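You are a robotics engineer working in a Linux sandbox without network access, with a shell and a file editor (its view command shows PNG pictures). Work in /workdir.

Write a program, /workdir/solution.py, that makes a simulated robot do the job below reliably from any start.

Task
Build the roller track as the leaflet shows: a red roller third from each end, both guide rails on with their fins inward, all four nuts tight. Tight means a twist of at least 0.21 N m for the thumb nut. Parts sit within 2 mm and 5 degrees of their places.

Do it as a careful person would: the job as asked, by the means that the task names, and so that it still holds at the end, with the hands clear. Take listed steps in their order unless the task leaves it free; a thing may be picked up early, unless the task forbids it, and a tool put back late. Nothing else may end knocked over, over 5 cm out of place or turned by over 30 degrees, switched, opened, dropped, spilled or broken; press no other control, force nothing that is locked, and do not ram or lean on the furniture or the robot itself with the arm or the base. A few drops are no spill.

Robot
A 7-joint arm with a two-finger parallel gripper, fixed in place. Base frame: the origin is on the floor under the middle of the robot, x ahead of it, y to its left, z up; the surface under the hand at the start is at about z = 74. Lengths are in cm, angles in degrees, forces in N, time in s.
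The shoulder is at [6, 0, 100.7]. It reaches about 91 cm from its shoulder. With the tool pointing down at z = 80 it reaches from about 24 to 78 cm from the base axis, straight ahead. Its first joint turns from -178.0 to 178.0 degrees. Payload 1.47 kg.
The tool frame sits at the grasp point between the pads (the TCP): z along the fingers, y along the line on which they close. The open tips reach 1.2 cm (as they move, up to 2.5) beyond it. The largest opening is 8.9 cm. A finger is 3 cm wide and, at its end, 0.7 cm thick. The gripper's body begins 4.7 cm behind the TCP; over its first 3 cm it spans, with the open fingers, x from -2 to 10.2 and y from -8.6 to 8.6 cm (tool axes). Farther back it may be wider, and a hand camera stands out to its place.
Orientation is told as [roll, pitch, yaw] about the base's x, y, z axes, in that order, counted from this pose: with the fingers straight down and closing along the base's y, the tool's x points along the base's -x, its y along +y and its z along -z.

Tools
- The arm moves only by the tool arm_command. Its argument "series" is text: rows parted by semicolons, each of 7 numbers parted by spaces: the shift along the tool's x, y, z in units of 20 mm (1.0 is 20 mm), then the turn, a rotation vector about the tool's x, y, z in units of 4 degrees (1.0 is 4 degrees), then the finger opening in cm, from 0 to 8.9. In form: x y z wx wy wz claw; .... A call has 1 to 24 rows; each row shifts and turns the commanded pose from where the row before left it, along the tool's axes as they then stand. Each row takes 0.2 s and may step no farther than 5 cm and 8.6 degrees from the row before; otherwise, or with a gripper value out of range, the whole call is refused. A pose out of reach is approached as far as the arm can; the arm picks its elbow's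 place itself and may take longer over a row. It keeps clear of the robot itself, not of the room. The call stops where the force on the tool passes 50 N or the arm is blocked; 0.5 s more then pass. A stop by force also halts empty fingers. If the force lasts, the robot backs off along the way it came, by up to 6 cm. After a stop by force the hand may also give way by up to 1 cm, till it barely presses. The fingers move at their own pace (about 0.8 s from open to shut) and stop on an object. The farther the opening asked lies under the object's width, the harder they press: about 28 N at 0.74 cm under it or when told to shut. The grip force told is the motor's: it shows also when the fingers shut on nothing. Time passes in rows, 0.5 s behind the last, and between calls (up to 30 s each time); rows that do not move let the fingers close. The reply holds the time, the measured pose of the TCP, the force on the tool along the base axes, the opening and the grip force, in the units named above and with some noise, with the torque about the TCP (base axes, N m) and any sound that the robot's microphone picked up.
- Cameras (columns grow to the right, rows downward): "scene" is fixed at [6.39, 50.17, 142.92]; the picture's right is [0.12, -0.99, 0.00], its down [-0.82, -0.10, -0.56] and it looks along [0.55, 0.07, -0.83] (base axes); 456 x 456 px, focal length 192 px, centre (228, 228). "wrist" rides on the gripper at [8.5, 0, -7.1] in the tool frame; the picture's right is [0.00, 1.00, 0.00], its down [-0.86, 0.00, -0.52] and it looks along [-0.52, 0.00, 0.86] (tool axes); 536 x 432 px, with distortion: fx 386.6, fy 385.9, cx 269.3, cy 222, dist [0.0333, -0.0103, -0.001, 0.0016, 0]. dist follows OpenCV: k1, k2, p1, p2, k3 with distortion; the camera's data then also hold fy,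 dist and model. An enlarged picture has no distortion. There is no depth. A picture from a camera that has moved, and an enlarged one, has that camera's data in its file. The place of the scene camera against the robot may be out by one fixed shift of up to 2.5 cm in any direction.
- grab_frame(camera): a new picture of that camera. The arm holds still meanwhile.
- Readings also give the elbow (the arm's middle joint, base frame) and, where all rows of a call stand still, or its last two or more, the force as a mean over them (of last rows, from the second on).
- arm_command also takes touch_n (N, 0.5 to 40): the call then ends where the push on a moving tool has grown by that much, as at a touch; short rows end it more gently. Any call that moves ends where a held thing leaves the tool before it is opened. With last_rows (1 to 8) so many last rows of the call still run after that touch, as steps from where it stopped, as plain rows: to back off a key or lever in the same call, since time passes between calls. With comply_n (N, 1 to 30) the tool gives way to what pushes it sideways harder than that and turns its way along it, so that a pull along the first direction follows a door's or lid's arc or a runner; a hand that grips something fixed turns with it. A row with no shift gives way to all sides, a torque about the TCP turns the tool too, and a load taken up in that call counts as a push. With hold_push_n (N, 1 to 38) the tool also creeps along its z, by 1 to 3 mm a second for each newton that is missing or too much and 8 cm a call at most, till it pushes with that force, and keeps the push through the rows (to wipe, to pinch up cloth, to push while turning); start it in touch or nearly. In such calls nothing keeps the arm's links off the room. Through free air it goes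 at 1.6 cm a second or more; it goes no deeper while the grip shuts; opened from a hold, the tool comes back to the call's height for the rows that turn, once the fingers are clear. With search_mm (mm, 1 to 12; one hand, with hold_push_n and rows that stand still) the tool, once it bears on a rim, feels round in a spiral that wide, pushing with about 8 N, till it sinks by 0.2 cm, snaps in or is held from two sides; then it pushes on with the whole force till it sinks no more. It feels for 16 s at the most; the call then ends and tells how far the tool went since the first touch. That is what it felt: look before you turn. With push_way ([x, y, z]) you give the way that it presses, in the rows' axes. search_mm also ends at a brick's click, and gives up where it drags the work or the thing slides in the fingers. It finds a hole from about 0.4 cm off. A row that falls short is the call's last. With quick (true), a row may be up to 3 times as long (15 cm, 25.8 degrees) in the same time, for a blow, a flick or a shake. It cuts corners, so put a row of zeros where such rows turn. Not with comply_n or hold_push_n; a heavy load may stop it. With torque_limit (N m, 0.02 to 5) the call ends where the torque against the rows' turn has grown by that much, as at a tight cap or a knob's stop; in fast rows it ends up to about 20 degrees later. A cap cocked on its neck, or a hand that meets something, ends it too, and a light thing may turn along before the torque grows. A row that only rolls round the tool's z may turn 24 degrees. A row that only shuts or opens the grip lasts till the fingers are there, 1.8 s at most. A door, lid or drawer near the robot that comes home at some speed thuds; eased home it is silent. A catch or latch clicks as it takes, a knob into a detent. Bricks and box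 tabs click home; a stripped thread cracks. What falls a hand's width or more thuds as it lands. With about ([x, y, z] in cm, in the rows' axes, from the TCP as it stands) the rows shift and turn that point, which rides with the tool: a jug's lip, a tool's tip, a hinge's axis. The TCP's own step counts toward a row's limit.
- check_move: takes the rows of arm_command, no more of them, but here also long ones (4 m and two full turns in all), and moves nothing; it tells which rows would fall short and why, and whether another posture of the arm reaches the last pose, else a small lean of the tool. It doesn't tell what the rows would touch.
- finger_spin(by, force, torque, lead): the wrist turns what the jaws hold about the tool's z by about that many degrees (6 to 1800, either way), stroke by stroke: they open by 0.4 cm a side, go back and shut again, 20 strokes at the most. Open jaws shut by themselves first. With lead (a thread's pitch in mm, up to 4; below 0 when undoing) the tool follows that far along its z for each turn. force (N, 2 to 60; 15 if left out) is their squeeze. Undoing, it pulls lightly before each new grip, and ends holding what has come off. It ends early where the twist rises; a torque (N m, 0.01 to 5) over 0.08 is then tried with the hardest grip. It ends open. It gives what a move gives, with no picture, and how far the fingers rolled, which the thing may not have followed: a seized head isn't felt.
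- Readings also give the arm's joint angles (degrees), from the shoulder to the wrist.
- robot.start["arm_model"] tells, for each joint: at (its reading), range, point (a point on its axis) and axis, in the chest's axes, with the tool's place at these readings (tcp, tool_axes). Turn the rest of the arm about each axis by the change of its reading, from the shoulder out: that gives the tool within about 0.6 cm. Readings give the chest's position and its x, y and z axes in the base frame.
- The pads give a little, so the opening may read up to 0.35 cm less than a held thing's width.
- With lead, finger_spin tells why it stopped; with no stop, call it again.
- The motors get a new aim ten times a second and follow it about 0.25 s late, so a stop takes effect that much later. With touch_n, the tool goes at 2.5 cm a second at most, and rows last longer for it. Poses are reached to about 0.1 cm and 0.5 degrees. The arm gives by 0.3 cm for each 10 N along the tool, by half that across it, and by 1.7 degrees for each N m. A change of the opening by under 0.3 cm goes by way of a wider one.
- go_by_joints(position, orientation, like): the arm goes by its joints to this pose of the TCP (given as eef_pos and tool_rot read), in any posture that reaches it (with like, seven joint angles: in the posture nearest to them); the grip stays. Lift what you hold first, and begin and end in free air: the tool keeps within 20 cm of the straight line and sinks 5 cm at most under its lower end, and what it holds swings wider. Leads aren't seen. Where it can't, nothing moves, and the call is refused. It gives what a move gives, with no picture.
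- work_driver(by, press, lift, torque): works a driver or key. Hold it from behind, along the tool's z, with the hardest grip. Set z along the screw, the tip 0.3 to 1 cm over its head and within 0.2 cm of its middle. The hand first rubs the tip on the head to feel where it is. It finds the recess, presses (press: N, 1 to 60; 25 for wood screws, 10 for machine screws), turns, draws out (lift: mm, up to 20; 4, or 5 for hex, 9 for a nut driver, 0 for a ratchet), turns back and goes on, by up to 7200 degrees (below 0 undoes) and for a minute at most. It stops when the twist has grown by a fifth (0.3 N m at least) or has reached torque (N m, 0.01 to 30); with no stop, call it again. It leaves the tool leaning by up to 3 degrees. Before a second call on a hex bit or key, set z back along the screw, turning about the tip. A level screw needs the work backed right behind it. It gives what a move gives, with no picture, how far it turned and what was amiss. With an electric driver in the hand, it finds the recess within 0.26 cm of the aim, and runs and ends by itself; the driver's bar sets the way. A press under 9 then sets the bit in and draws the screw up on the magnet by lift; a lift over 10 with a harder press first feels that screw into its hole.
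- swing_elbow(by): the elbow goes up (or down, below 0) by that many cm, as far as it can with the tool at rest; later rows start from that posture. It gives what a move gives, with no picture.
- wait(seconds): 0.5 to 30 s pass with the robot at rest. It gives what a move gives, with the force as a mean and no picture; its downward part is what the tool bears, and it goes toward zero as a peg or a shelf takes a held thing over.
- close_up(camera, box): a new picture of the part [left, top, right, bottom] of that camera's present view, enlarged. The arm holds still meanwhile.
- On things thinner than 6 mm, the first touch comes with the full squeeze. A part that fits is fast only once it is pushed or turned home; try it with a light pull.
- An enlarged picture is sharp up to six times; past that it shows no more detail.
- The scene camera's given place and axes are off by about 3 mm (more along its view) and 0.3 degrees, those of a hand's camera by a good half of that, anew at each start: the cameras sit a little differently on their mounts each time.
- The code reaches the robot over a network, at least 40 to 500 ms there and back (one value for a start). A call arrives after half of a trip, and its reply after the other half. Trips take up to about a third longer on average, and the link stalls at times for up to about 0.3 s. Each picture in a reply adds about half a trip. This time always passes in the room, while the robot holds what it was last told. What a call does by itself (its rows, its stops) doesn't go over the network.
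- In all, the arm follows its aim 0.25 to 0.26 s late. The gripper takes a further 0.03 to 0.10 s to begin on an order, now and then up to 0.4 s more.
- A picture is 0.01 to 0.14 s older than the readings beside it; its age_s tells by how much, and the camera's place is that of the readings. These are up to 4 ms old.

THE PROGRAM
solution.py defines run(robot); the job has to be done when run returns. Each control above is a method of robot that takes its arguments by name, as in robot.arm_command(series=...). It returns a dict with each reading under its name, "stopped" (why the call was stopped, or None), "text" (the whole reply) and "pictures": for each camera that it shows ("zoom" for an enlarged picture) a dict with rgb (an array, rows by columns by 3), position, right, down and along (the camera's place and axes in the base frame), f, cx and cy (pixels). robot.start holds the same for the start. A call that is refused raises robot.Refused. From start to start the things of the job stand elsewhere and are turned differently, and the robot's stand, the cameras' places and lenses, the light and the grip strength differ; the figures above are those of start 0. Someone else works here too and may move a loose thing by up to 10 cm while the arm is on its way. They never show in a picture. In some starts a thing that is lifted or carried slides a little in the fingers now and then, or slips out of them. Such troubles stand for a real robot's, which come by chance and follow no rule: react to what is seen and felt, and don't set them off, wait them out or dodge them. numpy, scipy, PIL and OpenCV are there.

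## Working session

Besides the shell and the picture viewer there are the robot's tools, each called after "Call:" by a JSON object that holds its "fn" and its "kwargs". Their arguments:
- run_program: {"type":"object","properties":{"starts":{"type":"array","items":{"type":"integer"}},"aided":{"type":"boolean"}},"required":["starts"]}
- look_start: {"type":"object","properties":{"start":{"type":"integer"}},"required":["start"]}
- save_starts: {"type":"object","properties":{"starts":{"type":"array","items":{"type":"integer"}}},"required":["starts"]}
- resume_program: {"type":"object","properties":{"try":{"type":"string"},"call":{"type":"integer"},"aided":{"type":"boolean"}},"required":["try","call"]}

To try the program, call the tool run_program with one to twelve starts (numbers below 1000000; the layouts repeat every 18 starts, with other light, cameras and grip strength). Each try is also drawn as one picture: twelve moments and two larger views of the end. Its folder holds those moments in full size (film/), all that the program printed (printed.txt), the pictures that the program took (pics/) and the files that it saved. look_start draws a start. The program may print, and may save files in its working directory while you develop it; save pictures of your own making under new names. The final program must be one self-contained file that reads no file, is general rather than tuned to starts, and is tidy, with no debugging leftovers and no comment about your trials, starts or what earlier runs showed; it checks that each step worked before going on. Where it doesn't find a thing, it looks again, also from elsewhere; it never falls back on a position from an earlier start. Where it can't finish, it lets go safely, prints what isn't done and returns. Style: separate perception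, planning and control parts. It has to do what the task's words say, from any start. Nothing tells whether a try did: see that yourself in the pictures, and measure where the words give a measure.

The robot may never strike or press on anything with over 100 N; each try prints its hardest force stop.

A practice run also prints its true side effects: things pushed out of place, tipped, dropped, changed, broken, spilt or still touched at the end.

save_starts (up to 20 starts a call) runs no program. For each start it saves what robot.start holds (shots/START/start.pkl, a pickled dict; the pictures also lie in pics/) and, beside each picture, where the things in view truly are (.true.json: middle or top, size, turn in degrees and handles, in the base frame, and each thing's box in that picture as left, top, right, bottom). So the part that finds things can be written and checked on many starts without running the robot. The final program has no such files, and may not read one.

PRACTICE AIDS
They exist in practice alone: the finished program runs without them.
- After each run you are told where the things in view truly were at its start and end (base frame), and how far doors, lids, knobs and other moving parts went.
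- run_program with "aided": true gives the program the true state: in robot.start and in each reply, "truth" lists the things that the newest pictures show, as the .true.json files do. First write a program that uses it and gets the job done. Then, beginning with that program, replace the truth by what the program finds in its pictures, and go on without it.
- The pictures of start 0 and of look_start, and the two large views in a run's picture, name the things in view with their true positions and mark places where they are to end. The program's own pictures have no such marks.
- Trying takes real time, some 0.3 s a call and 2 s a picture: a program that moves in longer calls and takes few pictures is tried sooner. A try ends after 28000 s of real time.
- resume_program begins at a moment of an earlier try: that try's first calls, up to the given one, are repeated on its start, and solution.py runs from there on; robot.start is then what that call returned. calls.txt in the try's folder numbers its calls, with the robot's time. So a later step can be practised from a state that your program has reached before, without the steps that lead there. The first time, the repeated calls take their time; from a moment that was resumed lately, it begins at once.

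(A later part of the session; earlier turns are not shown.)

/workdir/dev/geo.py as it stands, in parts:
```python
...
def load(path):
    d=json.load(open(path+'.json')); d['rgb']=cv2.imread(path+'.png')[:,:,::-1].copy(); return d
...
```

```bash
mkdir -p /workdir/dev/src && cd /workdir/dev && cat > src/p1_base.py <<'E'
"""Builds the roller track: red rollers, black rollers, guide rails, thumb nuts.

Lengths are in cm, angles in degrees, forces in N.  A pose is a 4 x 4 matrix.
Every part has its own axes: x along its length, z up.
"""
from collections import namedtuple

import cv2
import numpy as np
from scipy import fft
from scipy.optimize import least_squares
from scipy.spatial.transform import Rotation

# =============================================================================
# Dimensions
# =============================================================================

BENCH_Z = 74.0                     # first guess; measured along with the frame

# Frame: origin on the bench under its middle.
FRAME_HALF_LENGTH = 15.8
FRAME_TOP = 3.6
FRAME_FLOOR = 0.4
COMB_INNER, COMB_OUTER = 5.8, 6.5
WALL_INNER, WALL_OUTER = 6.75, 8.0
SLOT_X = (np.arange(10) - 4.5) * 2.6
SLOT_HALF_MOUTH = 0.64
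RED_SLOTS = (2, 7)
SEAT_Z = 2.9                       # axis of a roller that lies in its slots
STUD_X, STUD_Y, STUD_TOP = 14.5, 7.3, 5.0

# Roller: origin in its middle.
ROLLER_RADIUS = 0.7
ROLLER_HALF_BODY = 5.65
ROLLER_HALF_LENGTH = 6.45
ROLLER_CHAMFER = 0.15
REST_Z = 1.6                       # axis of a roller that lies in a rest

# Rail: origin on the underside, midway between the holes; the fin is at +y.
RAIL_HALF_LENGTH = 15.8
RAIL_BACK, RAIL_FRONT = -0.9, 1.5
RAIL_THICKNESS = 0.45
RAIL_HOLE_RADIUS = 0.36
FIN_THICKNESS = 0.65
FIN_Y = RAIL_FRONT - FIN_THICKNESS / 2
FIN_TOP = 2.3
FIN_HALF_FOOT, FIN_HALF_TOP = 11.45, 9.9

# Thumb nut: origin in the middle of the underside.
NUT_RADIUS = 1.4
NUT_HEIGHT = 1.4
THREAD_PITCH_MM = 1.0

# Hand.
OPEN = 8.9
FINGER_HALF_WIDTH = 1.5
FINGER_THICKNESS = 0.7
TIP = 2.5                          # how far nearly shut fingers reach past the TCP
HAND_DOWN = np.diag([-1.0, 1.0, -1.0])


# =============================================================================
# Geometry
# =============================================================================

def pose(position=(0, 0, 0), rotation=np.eye(3)):
    matrix = np.eye(4)
    matrix[:3, :3], matrix[:3, 3] = rotation, position
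    return matrix


def turn(axis, degrees):
    return Rotation.from_euler(axis, degrees, degrees=True).as_matrix()


def flat_pose(x, y, z, yaw):
    return pose((x, y, z), turn("z", yaw))


def small_pose(vector):
    """The pose of a shift (three numbers) and a rotation vector (three more)."""
    return pose(vector[:3], Rotation.from_rotvec(vector[3:], degrees=True).as_matrix())


def shifted(matrix, shift):
    """The pose moved along the base's axes."""
    return pose(shift) @ matrix


def raised(matrix, height):
    return shifted(matrix, (0, 0, height))


def apply(matrix, points):
    return np.asarray(points, float) @ matrix[:3, :3].T + matrix[:3, 3]


def inverse(matrix):
    return pose(-matrix[:3, :3].T @ matrix[:3, 3], matrix[:3, :3].T)


def rotation_vector(rotation):
    return Rotation.from_matrix(rotation).as_rotvec(degrees=True)


def heading(vector):
    return np.degrees(np.arctan2(vector[1], vector[0]))


def wrap(degrees, period=360.0):
    return (degrees + period / 2) % period - period / 2


def spacing(a, b):
    """The level distance between two poses."""
    return np.linalg.norm(a[:2, 3] - b[:2, 3])


def box(xs, ys, zs):
    return np.array([(x, y, z) for x in xs for y in ys for z in zs], float)


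def ring(radius, count=48):
    angles = np.arange(count) * 2 * np.pi / count
    return radius * np.c_[np.cos(angles), np.sin(angles)]


def tip_reach(gap):
    """How far the fingertips reach past the TCP at this opening."""
    return np.interp(gap, [0, 3.6, 5.0, 7.0, OPEN], [TIP, TIP - 0.03, 2.3, 1.85, 1.23])


def finger_solids(gap):
    """Convex pieces that enclose both fingers, in the tool's axes."""
    tip, solids = tip_reach(gap), []
    for side in (-1, 1):
        face = side * gap / 2
        solids += [box((-FINGER_HALF_WIDTH, FINGER_HALF_WIDTH), (face, face + side * FINGER_THICKNESS), (tip, tip - 3.9)),
                   box((-0.9, 0.9), (face + side * 0.3, face + side * 1.4), (tip - 1.3, tip - 4.5)),
                   box((-1.2, 1.2), (face + side * 0.3, face + side * 2.0), (tip - 3.4, tip - 5.5))]
    return solids
E
cat > src/p2_percep.py <<'E'


# =============================================================================
# Perception
# =============================================================================

def camera_pose(picture):
    left, _, right = np.linalg.svd(np.array([picture["right"], picture["down"], picture["along"]], float).T)
    return pose(picture["position"], left @ right)


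class View:
    """A picture of the hand camera, with the camera's pose and the hand's state."""

    def __init__(self, picture, camera, tool, gap):
        self.rgb = picture["rgb"].astype(np.float32)
        self.height, self.width = self.rgb.shape[:2]
        self.focal = np.array([picture["f"], picture.get("fy", picture["f"])], float)
        self.centre = np.array([picture["cx"], picture["cy"]], float)
        self.distortion = np.array(picture.get("dist", np.zeros(5)), float)
        self.camera, self.tool = camera, tool
        self.clear = np.ones((self.height, self.width), np.uint8)
        self.hide([apply(tool, solid) for solid in finger_solids(gap)], 0.012)

    def hide(self, solids, margin):
        """Leaves out what lies behind these solids, and an angle (radians) round them."""
        mask = np.zeros_like(self.clear)
        for solid in solids:
            cv2.fillConvexPoly(mask, cv2.convexHull(np.int32(np.round(self.project(solid)))), 1)
        size = 2 * int(margin * self.focal[0]) + 1
        self.clear = self.clear & (1 - cv2.dilate(mask, np.ones((size, size), np.uint8)))

    def project(self, points, camera=None):
        local = apply(inverse(self.camera if camera is None else camera), points)
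        depth = np.maximum(local[..., 2], 0.5)
        x, y = local[..., 0] / depth, local[..., 1] / depth
        k1, k2, p1, p2, k3 = self.distortion
        r2 = np.minimum(x * x + y * y, 2.0)
        gain = 1 + r2 * (k1 + r2 * (k2 + r2 * k3))
        bent = np.stack([x * gain + 2 * p1 * x * y + p2 * (r2 + 2 * x * x),
                         y * gain + 2 * p2 * x * y + p1 * (r2 + 2 * y * y)], axis=-1)
        return bent * self.focal + self.centre

    def sample(self, image, pixels):
        """The image's values at a two-dimensional array of pixel positions."""
        return cv2.remap(image, np.float32(pixels), None, cv2.INTER_LINEAR, borderValue=0)

    def sees(self, pixels):
        pixels = np.asarray(pixels)
        u, v = np.round(pixels[..., 0]).astype(int), np.round(pixels[..., 1]).astype(int)
        inside = (u >= 1) & (u < self.width - 1) & (v >= 1) & (v < self.height - 1)
        return inside & (self.clear[np.where(inside, v, 0), np.where(inside, u, 0)] > 0)

    def brightness(self):
        return np.log(self.rgb.mean(axis=2) + 12)


class Plan:
    """A level grid in the base frame, on which views are redrawn as seen from above."""

    def __init__(self, low, high, z, cell):
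        self.low, self.z, self.cell = np.array(low, float), z, cell
        xs, ys = (np.arange(a, b, cell) for a, b in zip(low, high))
        self.points = np.stack([*np.meshgrid(xs, ys), np.full((len(ys), len(xs)), z)], axis=-1)

    @classmethod
    def under(cls, views, z, cell, limit=60.0):
        """The grid that covers what these views show at height z."""
        corners = []
        for view in views:
            pixels = np.array([(u, v) for u in (0, view.width) for v in (0, view.height)])
            rays = np.c_[(pixels - view.centre) / view.focal, np.ones(4)] @ view.camera[:3, :3].T
            run = (view.camera[2, 3] - z) / np.maximum(-rays[:, 2:], 0.05) * rays[:, :2]
            corners += list(view.camera[:2, 3] + np.clip(run, -limit, limit))
        return cls(np.min(corners, axis=0), np.max(corners, axis=0), z, cell)

    def redraw(self, view, image):
        """The image on the grid, and where the view shows the grid."""
        pixels = view.project(self.points)
        return view.sample(image, pixels), view.sees(pixels)

    def place(self, column, row):
        return self.low + self.cell * np.array([column, row])


# ---- Fitting models to edges -------------------------------------------------

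Edges = namedtuple("Edges", "points tangents inward")
Edges.__doc__ = "Points on a model's edges, the edges' directions, and directions towards their marked side."
Fit = namedtuple("Fit", "values support error")
Fit.__doc__ = "Fitted values, the share of visible edge points that were found, and their spread in pixels."


def polygon_edges(polygons, step=0.25):
    """Edge points round level polygons whose corners run anticlockwise."""
    points, tangents = [], []
    for polygon in polygons:
        for a, b in zip(polygon, np.roll(polygon, -1, axis=0)):
            length = np.linalg.norm(b - a)
            count = max(1, round(length / step))
            shares = (np.arange(count) + 1) / (count + 1)
            points += list(a + shares[:, None] * (b - a))
            tangents += [(b - a) / length] * count
    tangents = np.array(tangents)
    return Edges(np.array(points), tangents, np.cross((0, 0, 1), tangents))


def rectangle(x0, x1, y0, y1, z):
    (x0, x1), (y0, y1) = sorted((x0, x1)), sorted((y0, y1))
    return np.array([(x0, y0, z), (x1, y0, z), (x1, y1, z), (x0, y1, z)], float)


def find_edges(view, image, edges, placement, camera, reach, least):
    """Searches across the projected edges for steps at which the image rises towards the marked side.

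    Returns the points found, their pixels, the edges' normals there, their weights, and how many were in view.
    """
    pixels, ahead, aside = (view.project(apply(placement, edges.points + 0.01 * way), camera)
                            for way in (0, edges.tangents, edges.inward))
    along = (ahead - pixels) / np.maximum(np.linalg.norm(ahead - pixels, axis=1, keepdims=True), 1e-9)
    normals = along[:, ::-1] * (-1, 1)
    normals *= np.sign(np.sum(normals * (aside - pixels), axis=1, keepdims=True))
    shown = view.sees(pixels) & view.sees(pixels + 3 * normals) & view.sees(pixels - 3 * normals)
    points, pixels, along, normals = edges.points[shown], pixels[shown], along[shown], normals[shown]
    if not len(points):
        return points, pixels, normals, np.zeros(0), 0
    offsets = np.arange(-reach - 3, reach + 3.01, 0.5)
    line = pixels[:, None] + offsets[None, :, None] * normals[:, None]
    profile = np.mean([view.sample(image, line + k * along[:, None]) for k in (-1, 0, 1)], axis=0)
    taps = np.arange(-3, 3.01, 0.5)
    kernel = taps * np.exp(-taps ** 2 / 1.6)
    rise = cv2.filter2D(profile, -1, np.float32(2 * kernel / np.abs(kernel).sum())[None])
    peaks = (rise >= np.roll(rise, 1, axis=1)) & (rise > np.roll(rise, -1, axis=1))
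    usable = peaks & (np.abs(offsets) <= reach) & view.sees(line - 2 * normals[:, None]) \
        & view.sees(line + 2 * normals[:, None])
    merit = np.where(usable, rise * np.exp(-(offsets / reach) ** 2), 0)
    rows, best = np.arange(len(points)), np.clip(merit.argmax(axis=1), 1, len(offsets) - 2)
    before, top, after = (rise[rows, best + k] for k in (-1, 0, 1))
    offset = offsets[best] + 0.25 * (before - after) / np.minimum(before - 2 * top + after, -1e-9)
    found = (merit.max(axis=1) > 0) & (top > least)
    weights = np.sqrt(np.minimum(top[found] / (4 * least), 1))
    return points[found], (pixels + offset[:, None] * normals)[found], normals[found], weights, len(points)


def fit_edges(views, images, model, locate, spread, reaches, least):
    """Fits a model to the edges in several views.

    model(view, placement) gives the model's Edges, and locate(values, view) its placement and the camera's pose.
    The values start at zero and are expected within `spread`; `reaches` are the search widths in pixels, by round.
    """
    spread = np.array(spread, float)
    values = np.zeros(len(spread))
    for reach in reaches:
        matches = []
        for view, image in zip(views, images):
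            placement, camera = locate(values, view)
            matches.append(find_edges(view, image, model(view, placement), placement, camera, reach, least))

        def misses(trial):
            result = []
            for view, (points, pixels, normals, weights, _) in zip(views, matches):
                placement, camera = locate(trial, view)
                result.append(weights * np.sum((view.project(apply(placement, points), camera) - pixels) * normals, 1))
            return np.concatenate(result)

        scale = max(0.5, reach / 5)
        for _ in range(6):
            miss = misses(values)
            slopes = np.array([(misses(values + 1e-3 * unit) - miss) / 1e-3 for unit in np.eye(len(values))]).T
            trust = 1 / (1 + (miss / scale) ** 2) / scale ** 2
            values = values - np.linalg.solve(slopes.T @ (trust[:, None] * slopes) + np.diag(spread ** -2.0),
                                              slopes.T @ (trust * miss) + values / spread ** 2)
    miss = np.abs(misses(values))
    close = miss < 1.2
    error = float(np.sqrt(np.mean(miss[close] ** 2))) if close.any() else np.inf
    return Fit(values, close.sum() / max(sum(match[4] for match in matches), 20), error)


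# ---- The frame ---------------------------------------------------------------

def frame_edges():
    """The outlines of the walls' and the teeth's top faces."""
    ends = np.r_[-FRAME_HALF_LENGTH, np.c_[SLOT_X - SLOT_HALF_MOUTH, SLOT_X + SLOT_HALF_MOUTH].ravel(),
                 FRAME_HALF_LENGTH].reshape(-1, 2)
    faces = []
    for side in (-1, 1):
        faces.append(rectangle(-FRAME_HALF_LENGTH, FRAME_HALF_LENGTH, side * WALL_INNER, side * WALL_OUTER, FRAME_TOP))
        faces += [rectangle(a, b, side * COMB_INNER, side * COMB_OUTER, FRAME_TOP) for a, b in ends]
    return polygon_edges(faces)


def frame_candidates(views, count=4):
    """Poses at which the frame's outline best matches the edges seen at the height of its top."""
    plan = Plan.under(views, BENCH_Z + FRAME_TOP, 0.2)
    total, seen = 0, 0
    for view in views:
        image, shown = plan.redraw(view, view.brightness())
        shown = cv2.erode(np.uint8(shown), np.ones((5, 5), np.uint8))
        slope = cv2.Sobel(image, -1, 1, 0) + 1j * cv2.Sobel(image, -1, 0, 1)
        total, seen = total + shown * slope / (np.abs(slope) + 0.25), seen + shown
    field = fft.fft2(np.complex64(total / np.maximum(seen, 1)), [fft.next_fast_len(n + 90) for n in seen.shape])
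    edges, matches = frame_edges(), []
    weights = np.where(np.abs(edges.tangents[:, 1]) > 0.5, 3.0, 1.0)
    for yaw in np.arange(0, 180, 1.5):
        rotation = turn("z", yaw)
        cells = np.round(edges.points @ rotation.T / plan.cell).astype(int)
        inward = edges.inward @ rotation.T
        pattern = np.zeros(field.shape, np.complex64)
        np.add.at(pattern, (cells[:, 1], cells[:, 0]), weights * (inward[:, 0] + 1j * inward[:, 1]))
        score = fft.ifft2(field * np.conj(fft.fft2(pattern))).real
        row, column = np.unravel_index(score.argmax(), score.shape)
        matches.append((score[row, column], flat_pose(*plan.place(column, row), BENCH_Z, yaw)))
    return [match[1] for match in sorted(matches, key=lambda match: -match[0])[:count]]


def fit_frame(views, frame, reaches, mount_spread=1e-4):
    """Refines the frame's pose and, with views from several sides, the error of the camera's mount."""
    edges = frame_edges()

    def locate(values, view):
        return frame @ flat_pose(*values[:4]), view.camera @ small_pose(values[4:])

    fit = fit_edges(views, [view.brightness() for view in views], lambda view, placement: edges, locate,
                    [1, 1, 0.3, 3] + [mount_spread] * 6, reaches, 0.03)
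    return locate(fit.values, views[0])[0], small_pose(fit.values[4:]), fit
E
cat > common.py <<'E'
import pickle,sys,glob,time,json
exec(''.join(open(f).read() for f in sorted(glob.glob('/workdir/dev/src/p*.py'))))
def mkview(s):
    r=s['read']; tool=pose(r['eef_pos'],Rotation.from_euler('xyz',r['tool_rot'],degrees=True).as_matrix()@HAND_DOWN)
    return View(s['pic'],camera_pose(s['pic']),tool,r['finger_gap'])
def survey(i): return [mkview(s) for s in pickle.load(open(f'/workdir/dev/survey/{i}.pkl','rb'))]
def truth(i):
    T={}
    for s in pickle.load(open(f'/workdir/dev/survey/{i}.pkl','rb')):
        for t in s['truth']: T[(t['name'],tuple(t['centre']))]=t
    return list(T.values())
def draw(view,pts,sc=1,im=None,col=(255,0,255),camera=None):
    if im is None: im=cv2.resize(np.uint8(view.rgb[:,:,::-1]),None,fx=sc,fy=sc,interpolation=cv2.INTER_CUBIC)
    for u,v in (view.project(pts,camera)+.5)*sc-.5:
        if 0<=u<im.shape[1]-1 and 0<=v<im.shape[0]-1: im[int(round(v)),int(round(u))]=col
    return im
def tile(ims,cols,out='/workdir/dev/v.png'):
    H=max(i.shape[0] for i in ims);W=max(i.shape[1] for i in ims)
    M=np.zeros(((len(ims)+cols-1)//cols*H,cols*W,3),np.uint8)
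    for k,i in enumerate(ims): M[k//cols*H:k//cols*H+i.shape[0],k%cols*W:k%cols*W+i.shape[1]]=i
    cv2.imwrite(out,M)
np.set_printoptions(suppress=True,linewidth=200)
E
cat > t_frame.py <<'E'
from common import *
F={}
for i in range(18):
    V=survey(i);t=time.time()
    c=frame_candidates(V);t1=time.time()-t
    f,m,fit=fit_frame(V,c[0],[4,2,1.5])
    F[i]=f
    rails=[t for t in truth(i) if t['name']=='guide rail']
    rr=[]
    for r in rails:
        L=inverse(f)@flat_pose(*r['centre'],r['yaw']); rr.append((L[:2,3].round(1).tolist(),round(wrap(heading(L[:,0]),180))))
    print(i,f[:3,3].round(2),round(heading(f[:,0]),2),'sup %.2f err %.2f'%(fit.support,fit.error),'%.1fs'%t1,rr)
pickle.dump(F,open('frames.pkl','wb'))
E
python3 t_frame.py
```

```text
0 [38.72 38.87 74.12] 135.01 sup 0.98 err 0.36 1.1s [([0.7, -11.2], 1), ([1.3, -17.0], 3)]
1 [42.24 35.29 73.85] 135.06 sup 0.97 err 0.37 1.2s [([0.4, -13.6], 0), ([-0.1, -17.9], 0)]
2 [44.79 -4.88 74.49] 90.06 sup 0.98 err 0.28 1.2s [([0.4, -11.4], 7), ([-0.1, -17.9], 0)]
3 [45.78 24.8  73.95] 135.16 sup 0.94 err 0.43 1.1s [([-1.2, -10.4], 0), ([-2.4, -16.6], 4)]
4 [46.06 31.76 73.42] 135.05 sup 0.98 err 0.40 1.2s [([5.6, -13.2], 2), ([-2.8, -20.7], 3)]
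5 [27.89 42.27 74.3 ] 135.19 sup 0.98 err 0.38 1.1s [([2.9, -11.5], 4), ([1.5, -18.0], -1)]
6 [50.21  0.15 74.02] 89.86 sup 0.77 err 0.44 1.2s [([-0.1, -11.0], 2), ([2.0, -20.0], -6)]
7 [49.28 35.38 73.88] 135.16 sup 0.99 err 0.40 1.1s [([2.2, -9.8], -1), ([-4.0, -16.0], -4)]
8 [42.23 35.37 74.12] 135.07 sup 1.00 err 0.40 1.1s [([-1.3, -13.1], 4), ([-3.4, -19.4], -1)]
9 [39.05 31.74 74.09] 134.95 sup 0.99 err 0.38 1.1s [([-5.9, -9.6], -4), ([0.1, -19.8], -10)]
10 [42.41 35.04 73.95] 134.86 sup 0.98 err 0.43 1.2s [([3.1, -11.6], -6), ([2.1, -18.3], 3)]
11 [49.49 35.59 74.07] 134.98 sup 0.73 err 0.38 1.2s [([-6.0, -12.3], 2), ([7.5, -17.8], 2)]
12 [45.8  31.72 73.75] 135.08 sup 0.99 err 0.25 1.1s [([-0.5, -10.5], 3), ([8.0, -18.5], -1)]
13 [42.3  28.25 73.72] 135.01 sup 0.99 err 0.28 1.2s [([-2.6, -13.1], 0), ([-2.4, -19.5], 0)]
14 [42.15 42.24 73.75] 135.17 sup 0.88 err 0.65 1.2s [([-9.1, -11.2], -1), ([0.2, -17.0], -5)]
15 [54.72 -5.02 73.79] 90.01 sup 0.96 err 0.34 1.2s [([-3.1, -10.9], 0), ([-2.3, -15.8], -2)]
16 [42.25 35.28 73.8 ] 135.18 sup 0.98 err 0.25 1.1s [([-7.9, -13.0], 2), ([-0.2, -19.0], -3)]
17 [45.99 38.78 74.12] 134.99 sup 0.88 err 0.52 1.1s [([2.8, -9.3], -1), ([3.4, -16.0], 2)]
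```

```bash
cd /workdir/dev && cat > src/p4_control.py <<'E'


# =============================================================================
# Control
# =============================================================================

class Arm:
    """Moves the hand between poses in the base frame and takes pictures."""

    def __init__(self, robot):
        self.robot = robot
        self.opening = OPEN
        self.correction = np.eye(4)
        self._read(robot.start)
        self.aim = self.tool.copy()
        self.mount = inverse(self.tool) @ camera_pose(robot.start["pictures"]["wrist"])

    def _read(self, reply):
        self.reply = reply
        self.tool = pose(reply["eef_pos"], turn("xyz", reply["tool_rot"]) @ HAND_DOWN)
        self.gap, self.joints = reply["finger_gap"], reply["joint angles"]
        self.force = np.array(reply["force"])
        self.stopped = reply["stopped"]

    def _track(self, reply, aim):
        """Keeps the commanded pose, which the robot does not report, in step with the readings."""
        self._read(reply)
        miss = inverse(aim) @ self.tool
        miss = np.r_[miss[:3, 3], rotation_vector(miss[:3, :3])]
        if self.stopped or np.linalg.norm(miss[:3]) > 0.8 or np.linalg.norm(miss[3:]) > 2.0:
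            self.aim = self.tool.copy()
            return False
        self.aim = aim
        return True

    def _rows(self, start, goal, step):
        """Rows along the straight line, each with the pose that it leads to."""
        shift = goal[:3, 3] - start[:3, 3]
        spin = rotation_vector(start[:3, :3].T @ goal[:3, :3])
        count = int(np.ceil(max(np.linalg.norm(shift) / step, np.linalg.norm(spin) / 8.0, 1e-6)))
        rows, here = [], start
        for _ in range(count):
            move = np.r_[here[:3, :3].T @ shift, spin] / count
            here = here @ small_pose(move)
            rows.append((np.r_[move[:3] / 2, move[3:] / 4, self.opening], here))
        return rows

    def move(self, *goals, opening=None, step=4.0, rest=0, **options):
        """Goes straight from goal to goal; tells whether it got to the last."""
        if opening is not None:
            self.opening = opening
        rows, here = [], self.aim
        for goal in goals:
            rows += self._rows(here, goal, step)
            here = goal
        rows += self._rows(here, here, step) * rest
        for first in range(0, len(rows), 24):
            batch = rows[first:first + 24]
            series = "; ".join(" ".join(f"{number:.5f}" for number in row) for row, _ in batch)
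            if not self._track(self.robot.arm_command(series=series, **options), batch[-1][1]):
                return False
        return True

    def grip(self, opening):
        self.move(self.aim, opening=opening)

    def wait(self, seconds=0.5):
        self._read(self.robot.wait(seconds=seconds))

    def swing(self, goal, posture):
        """Goes to the goal by the joints, in the posture nearest to the given one."""
        angles = Rotation.from_matrix(goal[:3, :3] @ HAND_DOWN).as_euler("xyz", degrees=True)
        reply = self.robot.go_by_joints(position=goal[:3, 3].tolist(), orientation=angles.tolist(), like=list(posture))
        return self._track(reply, goal)

    def _view(self, picture):
        return View(picture, camera_pose(picture) @ self.correction, self.tool, self.gap)

    def look(self):
        return self._view(self.robot.grab_frame(camera="wrist")["pictures"]["wrist"])
E
cat > src/p3_plan.py <<'E'


# =============================================================================
# Planning
# =============================================================================

SHOULDER = np.array([6.0, 0.0, 100.7])


def hand_rotation(camera_heading, lean=0.0):
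    """The hand with its camera on the side of that heading, and its fingers leaning out towards it."""
    return turn("z", camera_heading + 180) @ turn("y", lean) @ HAND_DOWN


def bearing(point):
    return heading(point[:2] - SHOULDER[:2])


def camera_aimed_at(point, distance, rotation, mount):
    """The tool pose that puts the point in the middle of the picture."""
    return pose(point - rotation @ apply(mount, (0, 0, distance)), rotation)


def survey_pose(azimuth):
    return pose(SHOULDER + turn("z", azimuth) @ (47, 0, 12), hand_rotation(azimuth, 38))


def upright_posture(azimuth):
    return [azimuth, -20, 0, 120, 0, 50, 0]
E
cat > devfoot.py <<'E'


# ---- development recorder ----
import pickle as _pk, time as _time
class _Rec:
    def __init__(s,robot):
        s.r=robot; s.start=robot.start; s.Refused=robot.Refused; s.n=0; s.log=open('log.txt','w'); s.last=robot.start; s.pics=[]
    def note(s,*a):
        print('#',*[np.round(x,3).tolist() if isinstance(x,(np.ndarray,float)) else x for x in a],file=s.log,flush=True)
    def __getattr__(s,name):
        f=getattr(s.r,name)
        def g(**k):
            s.n+=1
            try: r=f(**k)
            except s.Refused as e:
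                print(s.n,name,'REFUSED',e,file=s.log,flush=True); raise
            kk={a:b for a,b in k.items() if a!='series'}
            if 'eef_pos' in r:
                s.last={a:b for a,b in r.items() if a not in('truth','pictures')}
                extra={a:b for a,b in r.items() if a not in ('truth','pictures','text','t','eef_pos','tool_rot','force','ft_torque','finger_gap','finger_force','joint angles','elbow','chest position','chest axes','stopped',"joints allow a turn about the tool's z of") and not a.startswith('stopped in')}
                print(s.n,name[:6],len(k.get('series','').split(';')),kk or '','t',r['t'],r['eef_pos'],r['tool_rot'],'F',r['force'],'T',r['ft_torque'],'g',r['finger_gap'],r['finger_force'],'J',[round(x) for x in r['joint angles']],(r['stopped'] or '')[:90],extra or '',file=s.log,flush=True)
            else: print(s.n,name,kk,'' if r.get('pictures') else r['text'],file=s.log,flush=True)
            for p in r.get('pictures',{}).values():
                _pk.dump(dict(pic=p,read=s.last,n=s.n),open('p%04d.pkl'%s.n,'wb'))
            return r
        return g
_run=run
def run(robot):
    global REC
    REC=_Rec(robot); np.set_printoptions(suppress=True,linewidth=200)
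    _run(REC)
E
cat > build.sh <<'E'
#!/bin/bash
# build.sh [experiment file] : core + experiment + recorder
cd /workdir/dev
cat src/p*.py $1 devfoot.py > ../solution.py && python3 -m py_compile ../solution.py
E
chmod +x build.sh
cat > x_cal.py <<'E'

def run(robot):
    arm=Arm(robot); rng=np.random.default_rng(0)
    arm.swing(survey_pose(0),upright_posture(0)); arm.wait()
    V=[arm.look()]
    frame,_,fit=fit_frame(V,frame_candidates(V)[0],[4,2,1.5]); REC.note(frame[:3,3],fit.support)
    c=apply(frame,(0,0,FRAME_TOP)); az=bearing(c)
    for h,lean,d,dx in [(0,0,32,0),(0,0,32,0),(0,0,24,8),(0,0,24,-8),(45,0,32,0),(90,0,32,0),(90,0,24,5),(130,0,30,0),(45,20,30,0),(0,30,32,0),(0,0,32,0),(-45,0,32,0),(-90,0,32,0),(-90,0,24,-5),(-130,0,30,0),(-45,20,30,0),(0,-15,30,0),(0,0,32,0)]:
        arm.move(camera_aimed_at(apply(frame,(dx,0,FRAME_TOP)),d,hand_rotation(az+h,lean),arm.mount)); arm.wait(); arm.look()
    for k in range(3): arm.wait(15); arm.look()
    for k in range(6):
        goal=pose(apply(frame,(rng.uniform(-12,12),rng.uniform(-7,7),10)),hand_rotation(az+[0,90][k%2]))
        arm.move(raised(goal,2),goal)
        aim=goal
        for j in range(6):
            e=arm.tool[:3,3]-goal[:3,3]; r=rotation_vector(arm.tool[:3,:3]@goal[:3,:3].T); REC.note('fine',k,j,e,r)
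            aim=pose(aim[:3,3]-0.6*e,Rotation.from_rotvec(-0.6*r,degrees=True).as_matrix()@aim[:3,:3]); arm.move(aim)
        arm.move(raised(aim,-0.5),step=0.25);REC.note('down',arm.tool[:3,3]-goal[:3,3],rotation_vector(arm.tool[:3,:3]@goal[:3,:3].T))
        arm.move(raised(aim,-1.0),step=0.25);REC.note('down',arm.tool[:3,3]-goal[:3,3],rotation_vector(arm.tool[:3,:3]@goal[:3,:3].T))
E
./build.sh x_cal.py
```

```text
(no output)
```

Call:
{"fn": "run_program", "kwargs": {"starts": [2,6]}}

```text
start 2: the program ran to its end; ended at 186 s after 117 calls; force stops 0; side effects: none; picture: runs/010_start2/film.png
truly, at the start (base frame, cm): roller middle [39.8, 27.8, 75.6], turned -89.0 degrees; roller middle [39.8, 24.5, 75.6], turned -89.0 degrees; brake roller middle [39.9, 14.6, 75.6], turned -89.0 degrees; roller middle [39.8, 21.2, 75.6], turned -89.0 degrees; roller middle [39.9, 17.9, 75.6], turned -89.0 degrees; roller middle [34.5, -30.2, 75.6], turned -92.0 degrees; roller middle [34.4, -33.4, 75.6], turned -92.0 degrees; brake roller middle [34.6, -26.9, 75.6], turned -92.0 degrees; roller middle [34.2, -36.7, 75.6], turned -92.0 degrees; roller middle [34.1, -40.1, 75.6], turned -92.0 degrees; guide rail middle [56.2, -4.5, 75.1], turned -83.0 degrees; guide rail middle [62.7, -5.0, 75.1], turned 90.0 degrees; thumb nut middle [55.4, 24.4, 74.7], turned 31.0 degrees; thumb nut middle [53.9, 19.1, 74.7], turned 100.0 degrees; thumb nut middle [44.8, -29.0, 74.7], turned -120.0 degrees; thumb nut middle [61.4, -44.3, 74.7], turned -136.0 degrees
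truly, at the end (base frame, cm): roller middle [39.8, 27.8, 75.6], turned -89.0 degrees; roller middle [39.8, 24.5, 75.6], turned -89.0 degrees; brake roller middle [39.9, 14.6, 75.6], turned -89.0 degrees; roller middle [39.8, 21.2, 75.6], turned -89.0 degrees; roller middle [39.9, 17.9, 75.6], turned -89.0 degrees; roller middle [34.5, -30.2, 75.6], turned -92.0 degrees; roller middle [34.4, -33.4, 75.6], turned -92.0 degrees; brake roller middle [34.6, -26.9, 75.6], turned -92.0 degrees; roller middle [34.2, -36.7, 75.6], turned -92.0 degrees; roller middle [34.1, -40.1, 75.6], turned -92.0 degrees; guide rail middle [56.2, -4.5, 75.1], turned -83.0 degrees; guide rail middle [62.7, -5.0, 75.1], turned 90.0 degrees; thumb nut middle [44.8, -29.0, 74.7], turned -120.0 degrees; thumb nut middle [61.4, -44.3, 74.7], turned -136.0 degrees; roller rest middle [39.8, 21.2, 74.9], turned -89.0 degrees; leaflet middle [79.5, 5.6, 87.3], turned -78.0 degrees

start 6: the program ran to its end; ended at 176 s after 117 calls; force stops 0; side effects: none; picture: runs/010_start6/film.png
truly, at the start (base frame, cm): roller middle [39.9, 30.8, 75.6], turned -89.0 degrees; roller middle [40.0, 27.5, 75.6], turned -89.0 degrees; brake roller middle [40.1, 17.6, 75.6], turned -89.0 degrees; roller middle [40.0, 24.2, 75.6], turned -89.0 degrees; roller middle [40.1, 20.9, 75.6], turned -89.0 degrees; roller middle [45.2, -25.3, 75.6], turned -75.0 degrees; roller middle [46.0, -28.4, 75.6], turned -75.0 degrees; brake roller middle [44.3, -22.2, 75.6], turned -75.0 degrees; roller middle [46.8, -31.6, 75.6], turned -75.0 degrees; roller middle [47.7, -34.9, 75.6], turned -75.0 degrees; guide rail middle [61.2, 0.0, 75.1], turned -88.0 degrees; guide rail middle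 [70.2, 2.1, 75.1], turned 84.0 degrees; thumb nut middle [38.1, 36.0, 74.7], turned -179.0 degrees; thumb nut middle [62.4, -22.7, 74.7], turned -141.0 degrees; thumb nut middle [67.2, -30.9, 74.7], turned 137.0 degrees; roller rest middle [40.0, 24.1, 74.9], turned -89.0 degrees
truly, at the end (base frame, cm): roller middle [39.9, 30.8, 75.6], turned -89.0 degrees; roller middle [40.0, 27.5, 75.6], turned -89.0 degrees; brake roller middle [40.1, 17.6, 75.6], turned -89.0 degrees; roller middle [40.0, 24.2, 75.6], turned -89.0 degrees; roller middle [40.1, 20.9, 75.6], turned -89.0 degrees; roller middle [45.2, -25.3, 75.6], turned -75.0 degrees; roller middle [46.0, -28.4, 75.6], turned -75.0 degrees; brake roller middle [44.3, -22.2, 75.6], turned -75.0 degrees; roller middle [46.8, -31.6, 75.6], turned -75.0 degrees; roller middle [47.7, -34.9, 75.6], turned -75.0 degrees; guide rail middle [61.2, 0.0, 75.1], turned -88.0 degrees; guide rail middle [70.2, 2.1, 75.1], turned 84.0 degrees; thumb nut middle [38.1, 36.0, 74.7], turned -179.0 degrees; thumb nut middle [62.4, -22.7, 74.7], turned -141.0 degrees; thumb nut middle [67.2, -30.9, 74.7], turned 137.0 degrees; roller rest middle [40.0, 24.1, 74.9], turned -89.0 degrees
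```

```bash
cd /workdir/dev && cat >> common.py <<'E'
def pics(run): return [pickle.load(open(f,'rb')) for f in sorted(glob.glob(f'/workdir/runs/{run}/p0*.pkl'))]
E
cat > t_cal.py <<'E'
from common import *
import __main__ as M
for run,true in [('010_start2',flat_pose(45,-5,74,90)),('010_start6',flat_pose(50,0,74,90))]:
    S=pics(run); V=[mkview(s) for s in S]
    for rep in range(1):
        f,m,fit=fit_frame(V,true,[6,3,1.5,1.5],0.2)
        print(run,f[:3,3].round(3),heading(f[:,0]).round(3),fit)
    # dims
    ed=frame_edges()
    for name,sel,way in [('wall_outer',np.isclose(abs(ed.points[:,1]),WALL_OUTER),1),('wall_inner',np.isclose(abs(ed.points[:,1]),WALL_INNER),1),('comb_outer',np.isclose(abs(ed.points[:,1]),COMB_OUTER),1),('comb_inner',np.isclose(abs(ed.points[:,1]),COMB_INNER),1),('ends',np.isclose(abs(ed.points[:,0]),15.8),0),('mouth',(abs(ed.tangents[:,1])>.5)&(abs(ed.points[:,0])<15),0)]:
        e=Edges(*[a[sel] for a in ed]); out=[]
        for v in V:
            cam=v.camera@m
            P,px,n,w,_=find_edges(v,v.brightness(),e,f,cam,2.5,.03)
            if len(P)<5: continue
            idx=[np.argmin(np.abs(e.points-p).sum(1)) for p in P]
            a=v.project(apply(f,P),cam);b=v.project(apply(f,P+.01*e.inward[idx]),cam)
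            out.append(np.median(np.sum((px-a)*n,1)/np.sum((b-a)*n,1)*.01))
        print('  ',name,'inward shift',np.round(np.median(out),3),np.round(np.std(out),3))
    mount=np.mean([inverse(v.tool)@v.camera for v in V],axis=0)
    for s,v in zip(S,V):
        v0=v.camera.copy(); v.camera=v0@m
        ft=fit_edges([v],[v.brightness()],lambda a,b:ed,lambda x,vv:(f@flat_pose(x[0],x[1],x[2],x[3]),vv.camera),[1,1,1,1],[3,1.5,1.5],.03)
        d=(v.tool@mount)[:3,3]-v0[:3,3]
        print(s['n'],s['read']['t'],s['read']['tool_rot'],'frame seen at',(f[:3,:3]@ft.values[:3]).round(3),ft.values[3].round(3),'sup %.2f err %.2f'%ft[1:],'eef-cam',d.round(3))
E
python3 t_cal.py; grep '^#' ../runs/010_start2/log.txt | head -50
```

```text
010_start2 [44.771 -4.975 73.97 ] 89.96 Fit(values=array([ 0.02531215,  0.22873353, -0.03041993, -0.04014681,  0.02062301,  0.05423808,  0.45257911,  0.01385209,  0.07136467,  0.12180499]), support=np.float64(0.975265750583355), error=0.34329717026693046)
   wall_outer inward shift 0.009 0.012
   wall_inner inward shift -0.004 0.013
   comb_outer inward shift -0.01 0.012
   comb_inner inward shift 0.011 0.009
   ends inward shift 0.014 0.038
   mouth inward shift -0.033 0.011
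3 5.0 [-0.1, 38.1, -179.9] frame seen at [0.011 0.035 0.055] -0.027 sup 0.97 err 0.27 eef-cam [ 0.027 -0.01   0.028]
6 8.9 [0.0, 0.0, 172.7] frame seen at [-0.017  0.007 -0.028] 0.011 sup 0.97 err 0.28 eef-cam [ 0.012 -0.029 -0.01 ]
9 11.6 [0.0, 0.0, 172.7] frame seen at [-0.02   0.006 -0.025] 0.01 sup 0.97 err 0.28 eef-cam [ 0.012 -0.029 -0.01 ]
12 14.7 [0.0, 0.0, 172.7] frame seen at [-0.009 -0.029 -0.015] 0.002 sup 0.96 err 0.37 eef-cam [ 0.012 -0.009  0.04 ]
15 18.0 [0.0, 0.0, 172.7] frame seen at [-0.017  0.026 -0.017] 0.022 sup 0.93 err 0.35 eef-cam [ 0.012 -0.029 -0.   ]
18 21.6 [-0.1, 0.1, -142.1] frame seen at [ 0.016  0.002 -0.025] 0.023 sup 0.98 err 0.27 eef-cam [-0.016 -0.022  0.015]
21 25.3 [0.1, 0.1, -97.4] frame seen at [ 0.008 -0.01   0.008] -0.022 sup 0.99 err 0.29 eef-cam [ 0.02  -0.02   0.015]
24 28.2 [0.1, 0.1, -97.4] frame seen at [ 0.004 -0.004 -0.   ] -0.02 sup 0.96 err 0.33 eef-cam [ 0.04  -0.04   0.035]
27 31.8 [0.2, 0.0, -57.5] frame seen at [-0.01   0.02   0.016] -0.017 sup 0.98 err 0.34 eef-cam [ 0.036 -0.046  0.01 ]
30 36.5 [0.0, 20.0, -142.1] frame seen at [-0.015 -0.011 -0.009] -0.012 sup 0.99 err 0.24 eef-cam [ 0.018 -0.002  0.005]
33 40.2 [-0.2, 30.1, 172.8] frame seen at [0.004 0.029 0.002] -0.024 sup 1.00 err 0.22 eef-cam [ 0.024 -0.012 -0.019]
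36 43.5 [0.0, -0.1, 172.9] frame seen at [-0.002  0.003 -0.041] 0.008 sup 0.98 err 0.29 eef-cam [ 0.008 -0.022  0.005]
39 47.2 [-0.1, 0.0, 127.9] frame seen at [0.014 0.015 0.017] 0.001 sup 0.97 err 0.29 eef-cam [ 0.026 -0.004  0.01 ]
42 50.8 [0.0, -0.2, 82.9] frame seen at [ 0.    -0.013  0.006] 0.019 sup 0.98 err 0.31 eef-cam [0.037 0.02  0.01 ]
45 53.6 [0.0, -0.2, 82.9] frame seen at [ 0.004 -0.008  0.054] 0.01 sup 0.98 err 0.39 eef-cam [ 0.027  0.03  -0.01 ]
48 57.1 [0.1, -0.1, 42.9] frame seen at [-0.034 -0.02   0.036] 0.003 sup 0.96 err 0.37 eef-cam [ 0.083 -0.006  0.005]
51 61.8 [0.0, 19.9, 127.8] frame seen at [ 0.015 -0.009  0.004] -0.007 sup 0.98 err 0.24 eef-cam [ 0.031  0.033 -0.025]
54 65.8 [0.1, -14.9, 172.8] frame seen at [-0.003 -0.001 -0.011] 0.015 sup 0.97 err 0.31 eef-cam [ 0.004  0.016 -0.008]
57 68.7 [0.3, 0.1, 172.8] frame seen at [-0.026 -0.013 -0.02 ] 0.013 sup 0.98 err 0.28 eef-cam [ 0.027  0.003 -0.015]
59 84.9 [0.3, 0.1, 172.8] frame seen at [-0.026 -0.012 -0.021] 0.011 sup 0.98 err 0.28 eef-cam [ 0.027  0.003 -0.015]
61 101.1 [0.3, 0.1, 172.8] frame seen at [-0.026 -0.012 -0.021] 0.011 sup 0.98 err 0.28 eef-cam [ 0.027  0.003 -0.015]
63 117.2 [0.3, 0.1, 172.8] frame seen at [-0.025 -0.012 -0.021] 0.012 sup 0.98 err 0.28 eef-cam [ 0.027  0.003 -0.015]
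010_start6 [49.773 -0.008 73.956] 89.926 Fit(values=array([-0.00789463,  0.22745787, -0.04426943, -0.07445526,  0.02580976,  0.28901553, -0.01942022, -0.11009228,  0.13061338, -0.16523948]), support=np.float64(0.9793028883282706), error=0.3068287032305217)
   wall_outer inward shift 0.007 0.013
   wall_inner inward shift -0.003 0.008
   comb_outer inward shift -0.011 0.013
   comb_inner inward shift 0.008 0.009
   ends inward shift 0.012 0.025
   mouth inward shift -0.032 0.011
3 4.9 [0.1, 38.0, -179.8] frame seen at [ 0.008 -0.005 -0.013] -0.011 sup 0.99 err 0.23 eef-cam [ 0.022  0.002 -0.002]
6 8.4 [0.0, -0.1, -179.9] frame seen at [-0.009 -0.005 -0.02 ] -0.013 sup 0.98 err 0.25 eef-cam [ 0.013 -0.004 -0.015]
9 10.7 [0.0, -0.1, -179.9] frame seen at [-0.011 -0.006 -0.019] -0.013 sup 0.98 err 0.26 eef-cam [ 0.013 -0.004 -0.015]
12 13.4 [0.0, 0.0, -179.9] frame seen at [-0.004 -0.007 -0.005] 0.005 sup 0.97 err 0.35 eef-cam [-0.019 -0.014  0.03 ]
15 16.3 [0.0, -0.1, -180.0] frame seen at [-0.004  0.02  -0.011] 0.028 sup 0.96 err 0.36 eef-cam [ 0.013 -0.029 -0.015]
18 19.7 [0.0, -0.1, -134.9] frame seen at [-0.014  0.016 -0.015] -0.023 sup 0.98 err 0.25 eef-cam [ 0.033 -0.014  0.015]
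21 23.7 [0.2, -0.1, -90.0] frame seen at [ 0.013 -0.011  0.008] -0.023 sup 0.99 err 0.25 eef-cam [ 0.014 -0.017  0.015]
24 26.3 [0.2, -0.1, -90.0] frame seen at [ 0.   -0.01  0.03] -0.035 sup 0.98 err 0.34 eef-cam [ 0.024 -0.027 -0.005]
27 29.5 [0.2, -0.1, -50.1] frame seen at [-0.028  0.023  0.044] -0.014 sup 0.97 err 0.30 eef-cam [ 0.077 -0.037  0.015]
30 34.7 [0.0, 19.9, -134.8] frame seen at [-0.001  0.006 -0.016] -0.043 sup 0.99 err 0.21 eef-cam [ 0.043 -0.037 -0.008]
33 38.0 [-0.2, 30.0, -179.7] frame seen at [-0.008 -0.023  0.019] 0.0 sup 0.99 err 0.21 eef-cam [ 0.02  -0.003 -0.054]
36 41.0 [0.0, 0.0, -179.8] frame seen at [-0.003 -0.01  -0.045] 0.014 sup 0.98 err 0.26 eef-cam [ 0.001 -0.009  0.01 ]
39 44.3 [-0.1, 0.1, 135.5] frame seen at [ 0.001  0.009 -0.006] -0.0 sup 0.97 err 0.28 eef-cam [ 0.032  0.018 -0.005]
42 47.6 [-0.2, 0.0, 90.4] frame seen at [ 0.009 -0.04   0.001] 0.023 sup 0.99 err 0.29 eef-cam [ 0.057  0.019 -0.   ]
45 50.1 [-0.2, 0.0, 90.4] frame seen at [-0.004  0.009  0.006] 0.022 sup 0.99 err 0.36 eef-cam [ 0.057  0.039 -0.   ]
48 53.4 [0.1, -0.2, 50.3] frame seen at [-0.017  0.002  0.04 ] 0.052 sup 0.98 err 0.34 eef-cam [ 0.063 -0.016  0.   ]
51 57.6 [0.1, 20.2, 135.0] frame seen at [ 0.002 -0.003 -0.004] -0.001 sup 0.98 err 0.24 eef-cam [ 0.022  0.007 -0.019]
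54 61.6 [0.0, -15.1, -179.8] frame seen at [-0.01  -0.004 -0.02 ] 0.01 sup 0.97 err 0.31 eef-cam [0.022 0.017 0.09 ]
57 65.0 [0.2, 0.1, -179.9] frame seen at [-0.015 -0.    -0.009] 0.024 sup 0.98 err 0.26 eef-cam [ 0.038 -0.009 -0.005]
59 80.9 [0.2, 0.1, -179.9] frame seen at [-0.015 -0.001 -0.011] 0.025 sup 0.97 err 0.25 eef-cam [ 0.038 -0.009 -0.005]
61 96.9 [0.2, 0.1, -179.9] frame seen at [-0.016  0.002 -0.011] 0.025 sup 0.97 err 0.25 eef-cam [ 0.038 -0.009 -0.005]
63 112.8 [0.2, 0.1, -179.8] frame seen at [-0.015  0.001 -0.01 ] 0.026 sup 0.97 err 0.25 eef-cam [ 0.038  0.006 -0.005]
# [44.782, -4.898, 74.48] 0.97
# fine 0 0 [0.19, 0.007, 0.08] [0.087, -0.112, 0.099]
# fine 0 1 [0.06, 0.077, -0.04] [0.186, -0.124, -0.001]
# fine 0 2 [0.01, -0.033, 0.13] [-0.099, 0.013, -0.001]
# fine 0 3 [-0.07, -0.033, -0.05] [-0.099, 0.013, -0.101]
# fine 0 4 [-0.06, -0.023, -0.02] [-0.099, 0.013, -0.001]
# fine 0 5 [-0.02, 0.067, -0.01] [-0.099, 0.013, -0.001]
# down [0.09, 0.007, -0.5] [-0.099, 0.013, -0.001]
# down [0.05, -0.013, -1.11] [-0.099, 0.013, -0.101]
# fine 1 0 [0.076, -0.044, 0.05] [0.099, -0.012, 0.199]
# fine 1 1 [0.066, -0.014, 0.07] [0.0, 0.0, 0.099]
# fine 1 2 [-0.014, 0.036, -0.06] [0.0, 0.0, -0.401]
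# fine 1 3 [0.006, 0.046, 0.08] [0.0, 0.0, 0.199]
# fine 1 4 [-0.014, 0.026, -0.03] [0.0, 0.0, 0.099]
# fine 1 5 [-0.004, 0.026, -0.02] [0.0, 0.0, 0.099]
# down [-0.064, -0.064, -0.51] [0.0, 0.0, -0.401]
# down [-0.054, -0.024, -1.08] [0.0, 0.0, -0.401]
# fine 2 0 [0.057, -0.073, 0.02] [-0.186, 0.124, -0.101]
# fine 2 1 [0.047, -0.083, 0.02] [-0.198, 0.025, -0.101]
# fine 2 2 [-0.003, 0.077, 0.05] [0.272, -0.236, -0.101]
# fine 2 3 [-0.053, -0.033, -0.06] [-0.198, 0.025, -0.101]
# fine 2 4 [0.037, 0.107, -0.0] [-0.198, 0.025, -0.101]
# fine 2 5 [-0.003, 0.007, -0.0] [0.273, -0.235, 0.399]
# down [0.047, 0.057, -0.5] [-0.186, 0.124, -0.101]
# down [0.077, 0.067, -0.99] [-0.186, 0.124, -0.101]
# fine 3 0 [-0.015, -0.047, 0.08] [-0.099, 0.013, -0.301]
# fine 3 1 [0.015, 0.053, 0.02] [-0.112, -0.087, 0.099]
# fine 3 2 [0.105, -0.057, -0.0] [-0.112, -0.087, 0.099]
# fine 3 3 [0.065, -0.027, -0.01] [-0.112, -0.087, 0.199]
# fine 3 4 [0.055, -0.017, -0.02] [0.151, 0.384, -0.401]
# fine 3 5 [0.035, 0.023, -0.03] [-0.112, -0.087, 0.199]
# down [-0.105, -0.007, -0.51] [-0.099, 0.012, 0.199]
# down [-0.115, 0.013, -1.02] [-0.112, -0.087, 0.199]
# fine 4 0 [0.151, 0.099, 0.05] [-0.013, -0.099, -0.201]
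# fine 4 1 [0.061, -0.021, -0.02] [-0.013, -0.099, -0.101]
# fine 4 2 [0.051, -0.011, -0.03] [-0.013, -0.099, -0.101]
# fine 4 3 [-0.009, -0.091, -0.03] [-0.013, -0.099, -0.101]
# fine 4 4 [-0.019, 0.039, -0.01] [-0.013, -0.099, -0.101]
# fine 4 5 [0.011, 0.029, 0.09] [-0.235, 0.534, -0.1]
# down [-0.049, 0.049, -0.59] [-0.012, -0.099, 0.399]
# down [-0.019, -0.041, -0.97] [-0.012, -0.099, 0.399]
# fine 5 0 [0.136, -0.041, -0.11] [-0.198, 0.026, -0.501]
# fine 5 1 [0.006, -0.031, -0.04] [-0.211, -0.074, -0.101]
# fine 5 2 [0.046, 0.069, 0.05] [-0.211, -0.074, -0.101]
# fine 5 3 [-0.004, -0.021, 0.06] [0.323, 0.161, -0.001]
# fine 5 4 [0.056, 0.009, -0.1] [0.211, 0.074, -0.001]
# fine 5 5 [0.066, 0.009, 0.04] [0.211, 0.074, -0.001]
# down [-0.104, -0.031, -0.47] [-0.409, -0.049, -0.001]
# down [-0.024, -0.061, -0.98] [-0.409, -0.049, -0.001]
```

```bash
cd /workdir/dev && cat > x_q.py <<'E'

def run(robot):
    arm=Arm(robot)
    arm.swing(survey_pose(40),upright_posture(40)); arm.wait()
    V=[arm.look()]
    frame,_,fit=fit_frame(V,frame_candidates(V)[0],[4,2,1.5])
    if frame[:2,1]@(frame[:2,3]-SHOULDER[:2])<0: frame=frame@flat_pose(0,0,0,180)
    az=heading(frame[:,1]); V=[]
    for h,lean,d in [(0,25,32),(80,0,28),(0,0,28),(-80,0,28)]:
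        arm.move(camera_aimed_at(apply(frame,(0,3,FRAME_TOP)),d,hand_rotation(az+h,lean),arm.mount)); arm.wait(); V.append(arm.look())
    frame,arm.correction,fit=fit_frame(V,frame,[10,5,2,1.5],0.25); REC.note(frame[:3,3],fit)
    goal=pose(apply(frame,(0,0,10)),hand_rotation(az)); arm.move(goal)
    for name,vec in [('roll',[0,0,0,0,0,.06]),('y',[0,.02,0,0,0,0]),('x',[.02,0,0,0,0,0]),('pitch',[0,0,0,0,.06,0])]:
        for k in list(range(0,14))+list(range(14,-8,-1)):
            arm.move(goal@small_pose(np.array(vec)*k)); m=inverse(goal)@arm.tool
            REC.note(name,round(k*max(vec),2),m[:3,3].round(2),rotation_vector(m[:3,:3]).round(1),arm.joints)
    arm.move(camera_aimed_at(apply(frame,(-2.8,9,1)),24,hand_rotation(az,0),arm.mount)); arm.wait(); arm.look()
    top=pose(apply(frame,(-2.8,11.0,8)),hand_rotation(az))
    arm.move(top,opening=0.0,rest=3)
    arm.move(raised(top,-4.3))
    arm.move(raised(top,-5.6),step=0.2,touch_n=3); arm.look()
    arm.move(shifted(arm.aim,frame[:3,1]*3),step=0.25,hold_push_n=6); arm.aim=arm.tool.copy(); arm.look()
    arm.move(raised(arm.aim,6))
    arm.move(camera_aimed_at(apply(frame,(-2.8,9,1)),24,hand_rotation(az,0),arm.mount),opening=OPEN); arm.wait(); arm.look()
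E
./build.sh x_q.py
```

```text
(no output)
```

Call:
{"fn": "run_program", "kwargs": {"starts": [17]}}

```text
start 17: the program ran to its end; ended at 198 s after 173 calls; force stops 0; side effects: none; picture: runs/011_start17/film.png
truly, at the start (base frame, cm): roller middle [17.1, 54.5, 75.6], turned -52.0 degrees; roller middle [19.1, 51.9, 75.6], turned -52.0 degrees; brake roller middle [25.2, 44.1, 75.6], turned -52.0 degrees; roller middle [21.1, 49.3, 75.6], turned -52.0 degrees; roller middle [23.2, 46.7, 75.6], turned -52.0 degrees; roller middle [63.2, 19.3, 75.6], turned -53.0 degrees; roller middle [65.1, 16.7, 75.6], turned -53.0 degrees; brake roller middle [61.2, 22.0, 75.6], turned -53.0 degrees; roller middle [67.1, 14.1, 75.6], turned -53.0 degrees; roller middle [69.1, 11.4, 75.6], turned -53.0 degrees; guide rail middle [50.6, 47.3, 75.1], turned -46.0 degrees; guide rail middle [54.9, 52.5, 75.1], turned 137.0 degrees; thumb nut middle [32.2, 31.5, 74.7], turned -45.0 degrees; thumb nut middle [36.2, 67.7, 74.7], turned 61.0 degrees; thumb nut middle [68.3, 37.5, 74.7], turned -86.0 degrees
truly, at the end (base frame, cm): roller middle [17.1, 54.5, 75.6], turned -52.0 degrees; roller middle [19.1, 51.9, 75.6], turned -52.0 degrees; brake roller middle [25.2, 44.1, 75.6], turned -52.0 degrees; roller middle [21.1, 49.3, 75.6], turned -52.0 degrees; roller middle [23.2, 46.7, 75.6], turned -52.0 degrees; guide rail middle [52.7, 49.5, 75.1], turned -46.0 degrees; guide rail middle [55.3, 52.9, 75.1], turned 136.0 degrees; thumb nut middle [32.2, 31.5, 74.7], turned -45.0 degrees; thumb nut middle [36.2, 67.7, 74.7], turned 61.0 degrees; leaflet middle [66.3, 70.5, 87.3], turned -31.0 degrees; roller rest middle [21.2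, 49.3, 74.9], turned -52.0 degrees
```

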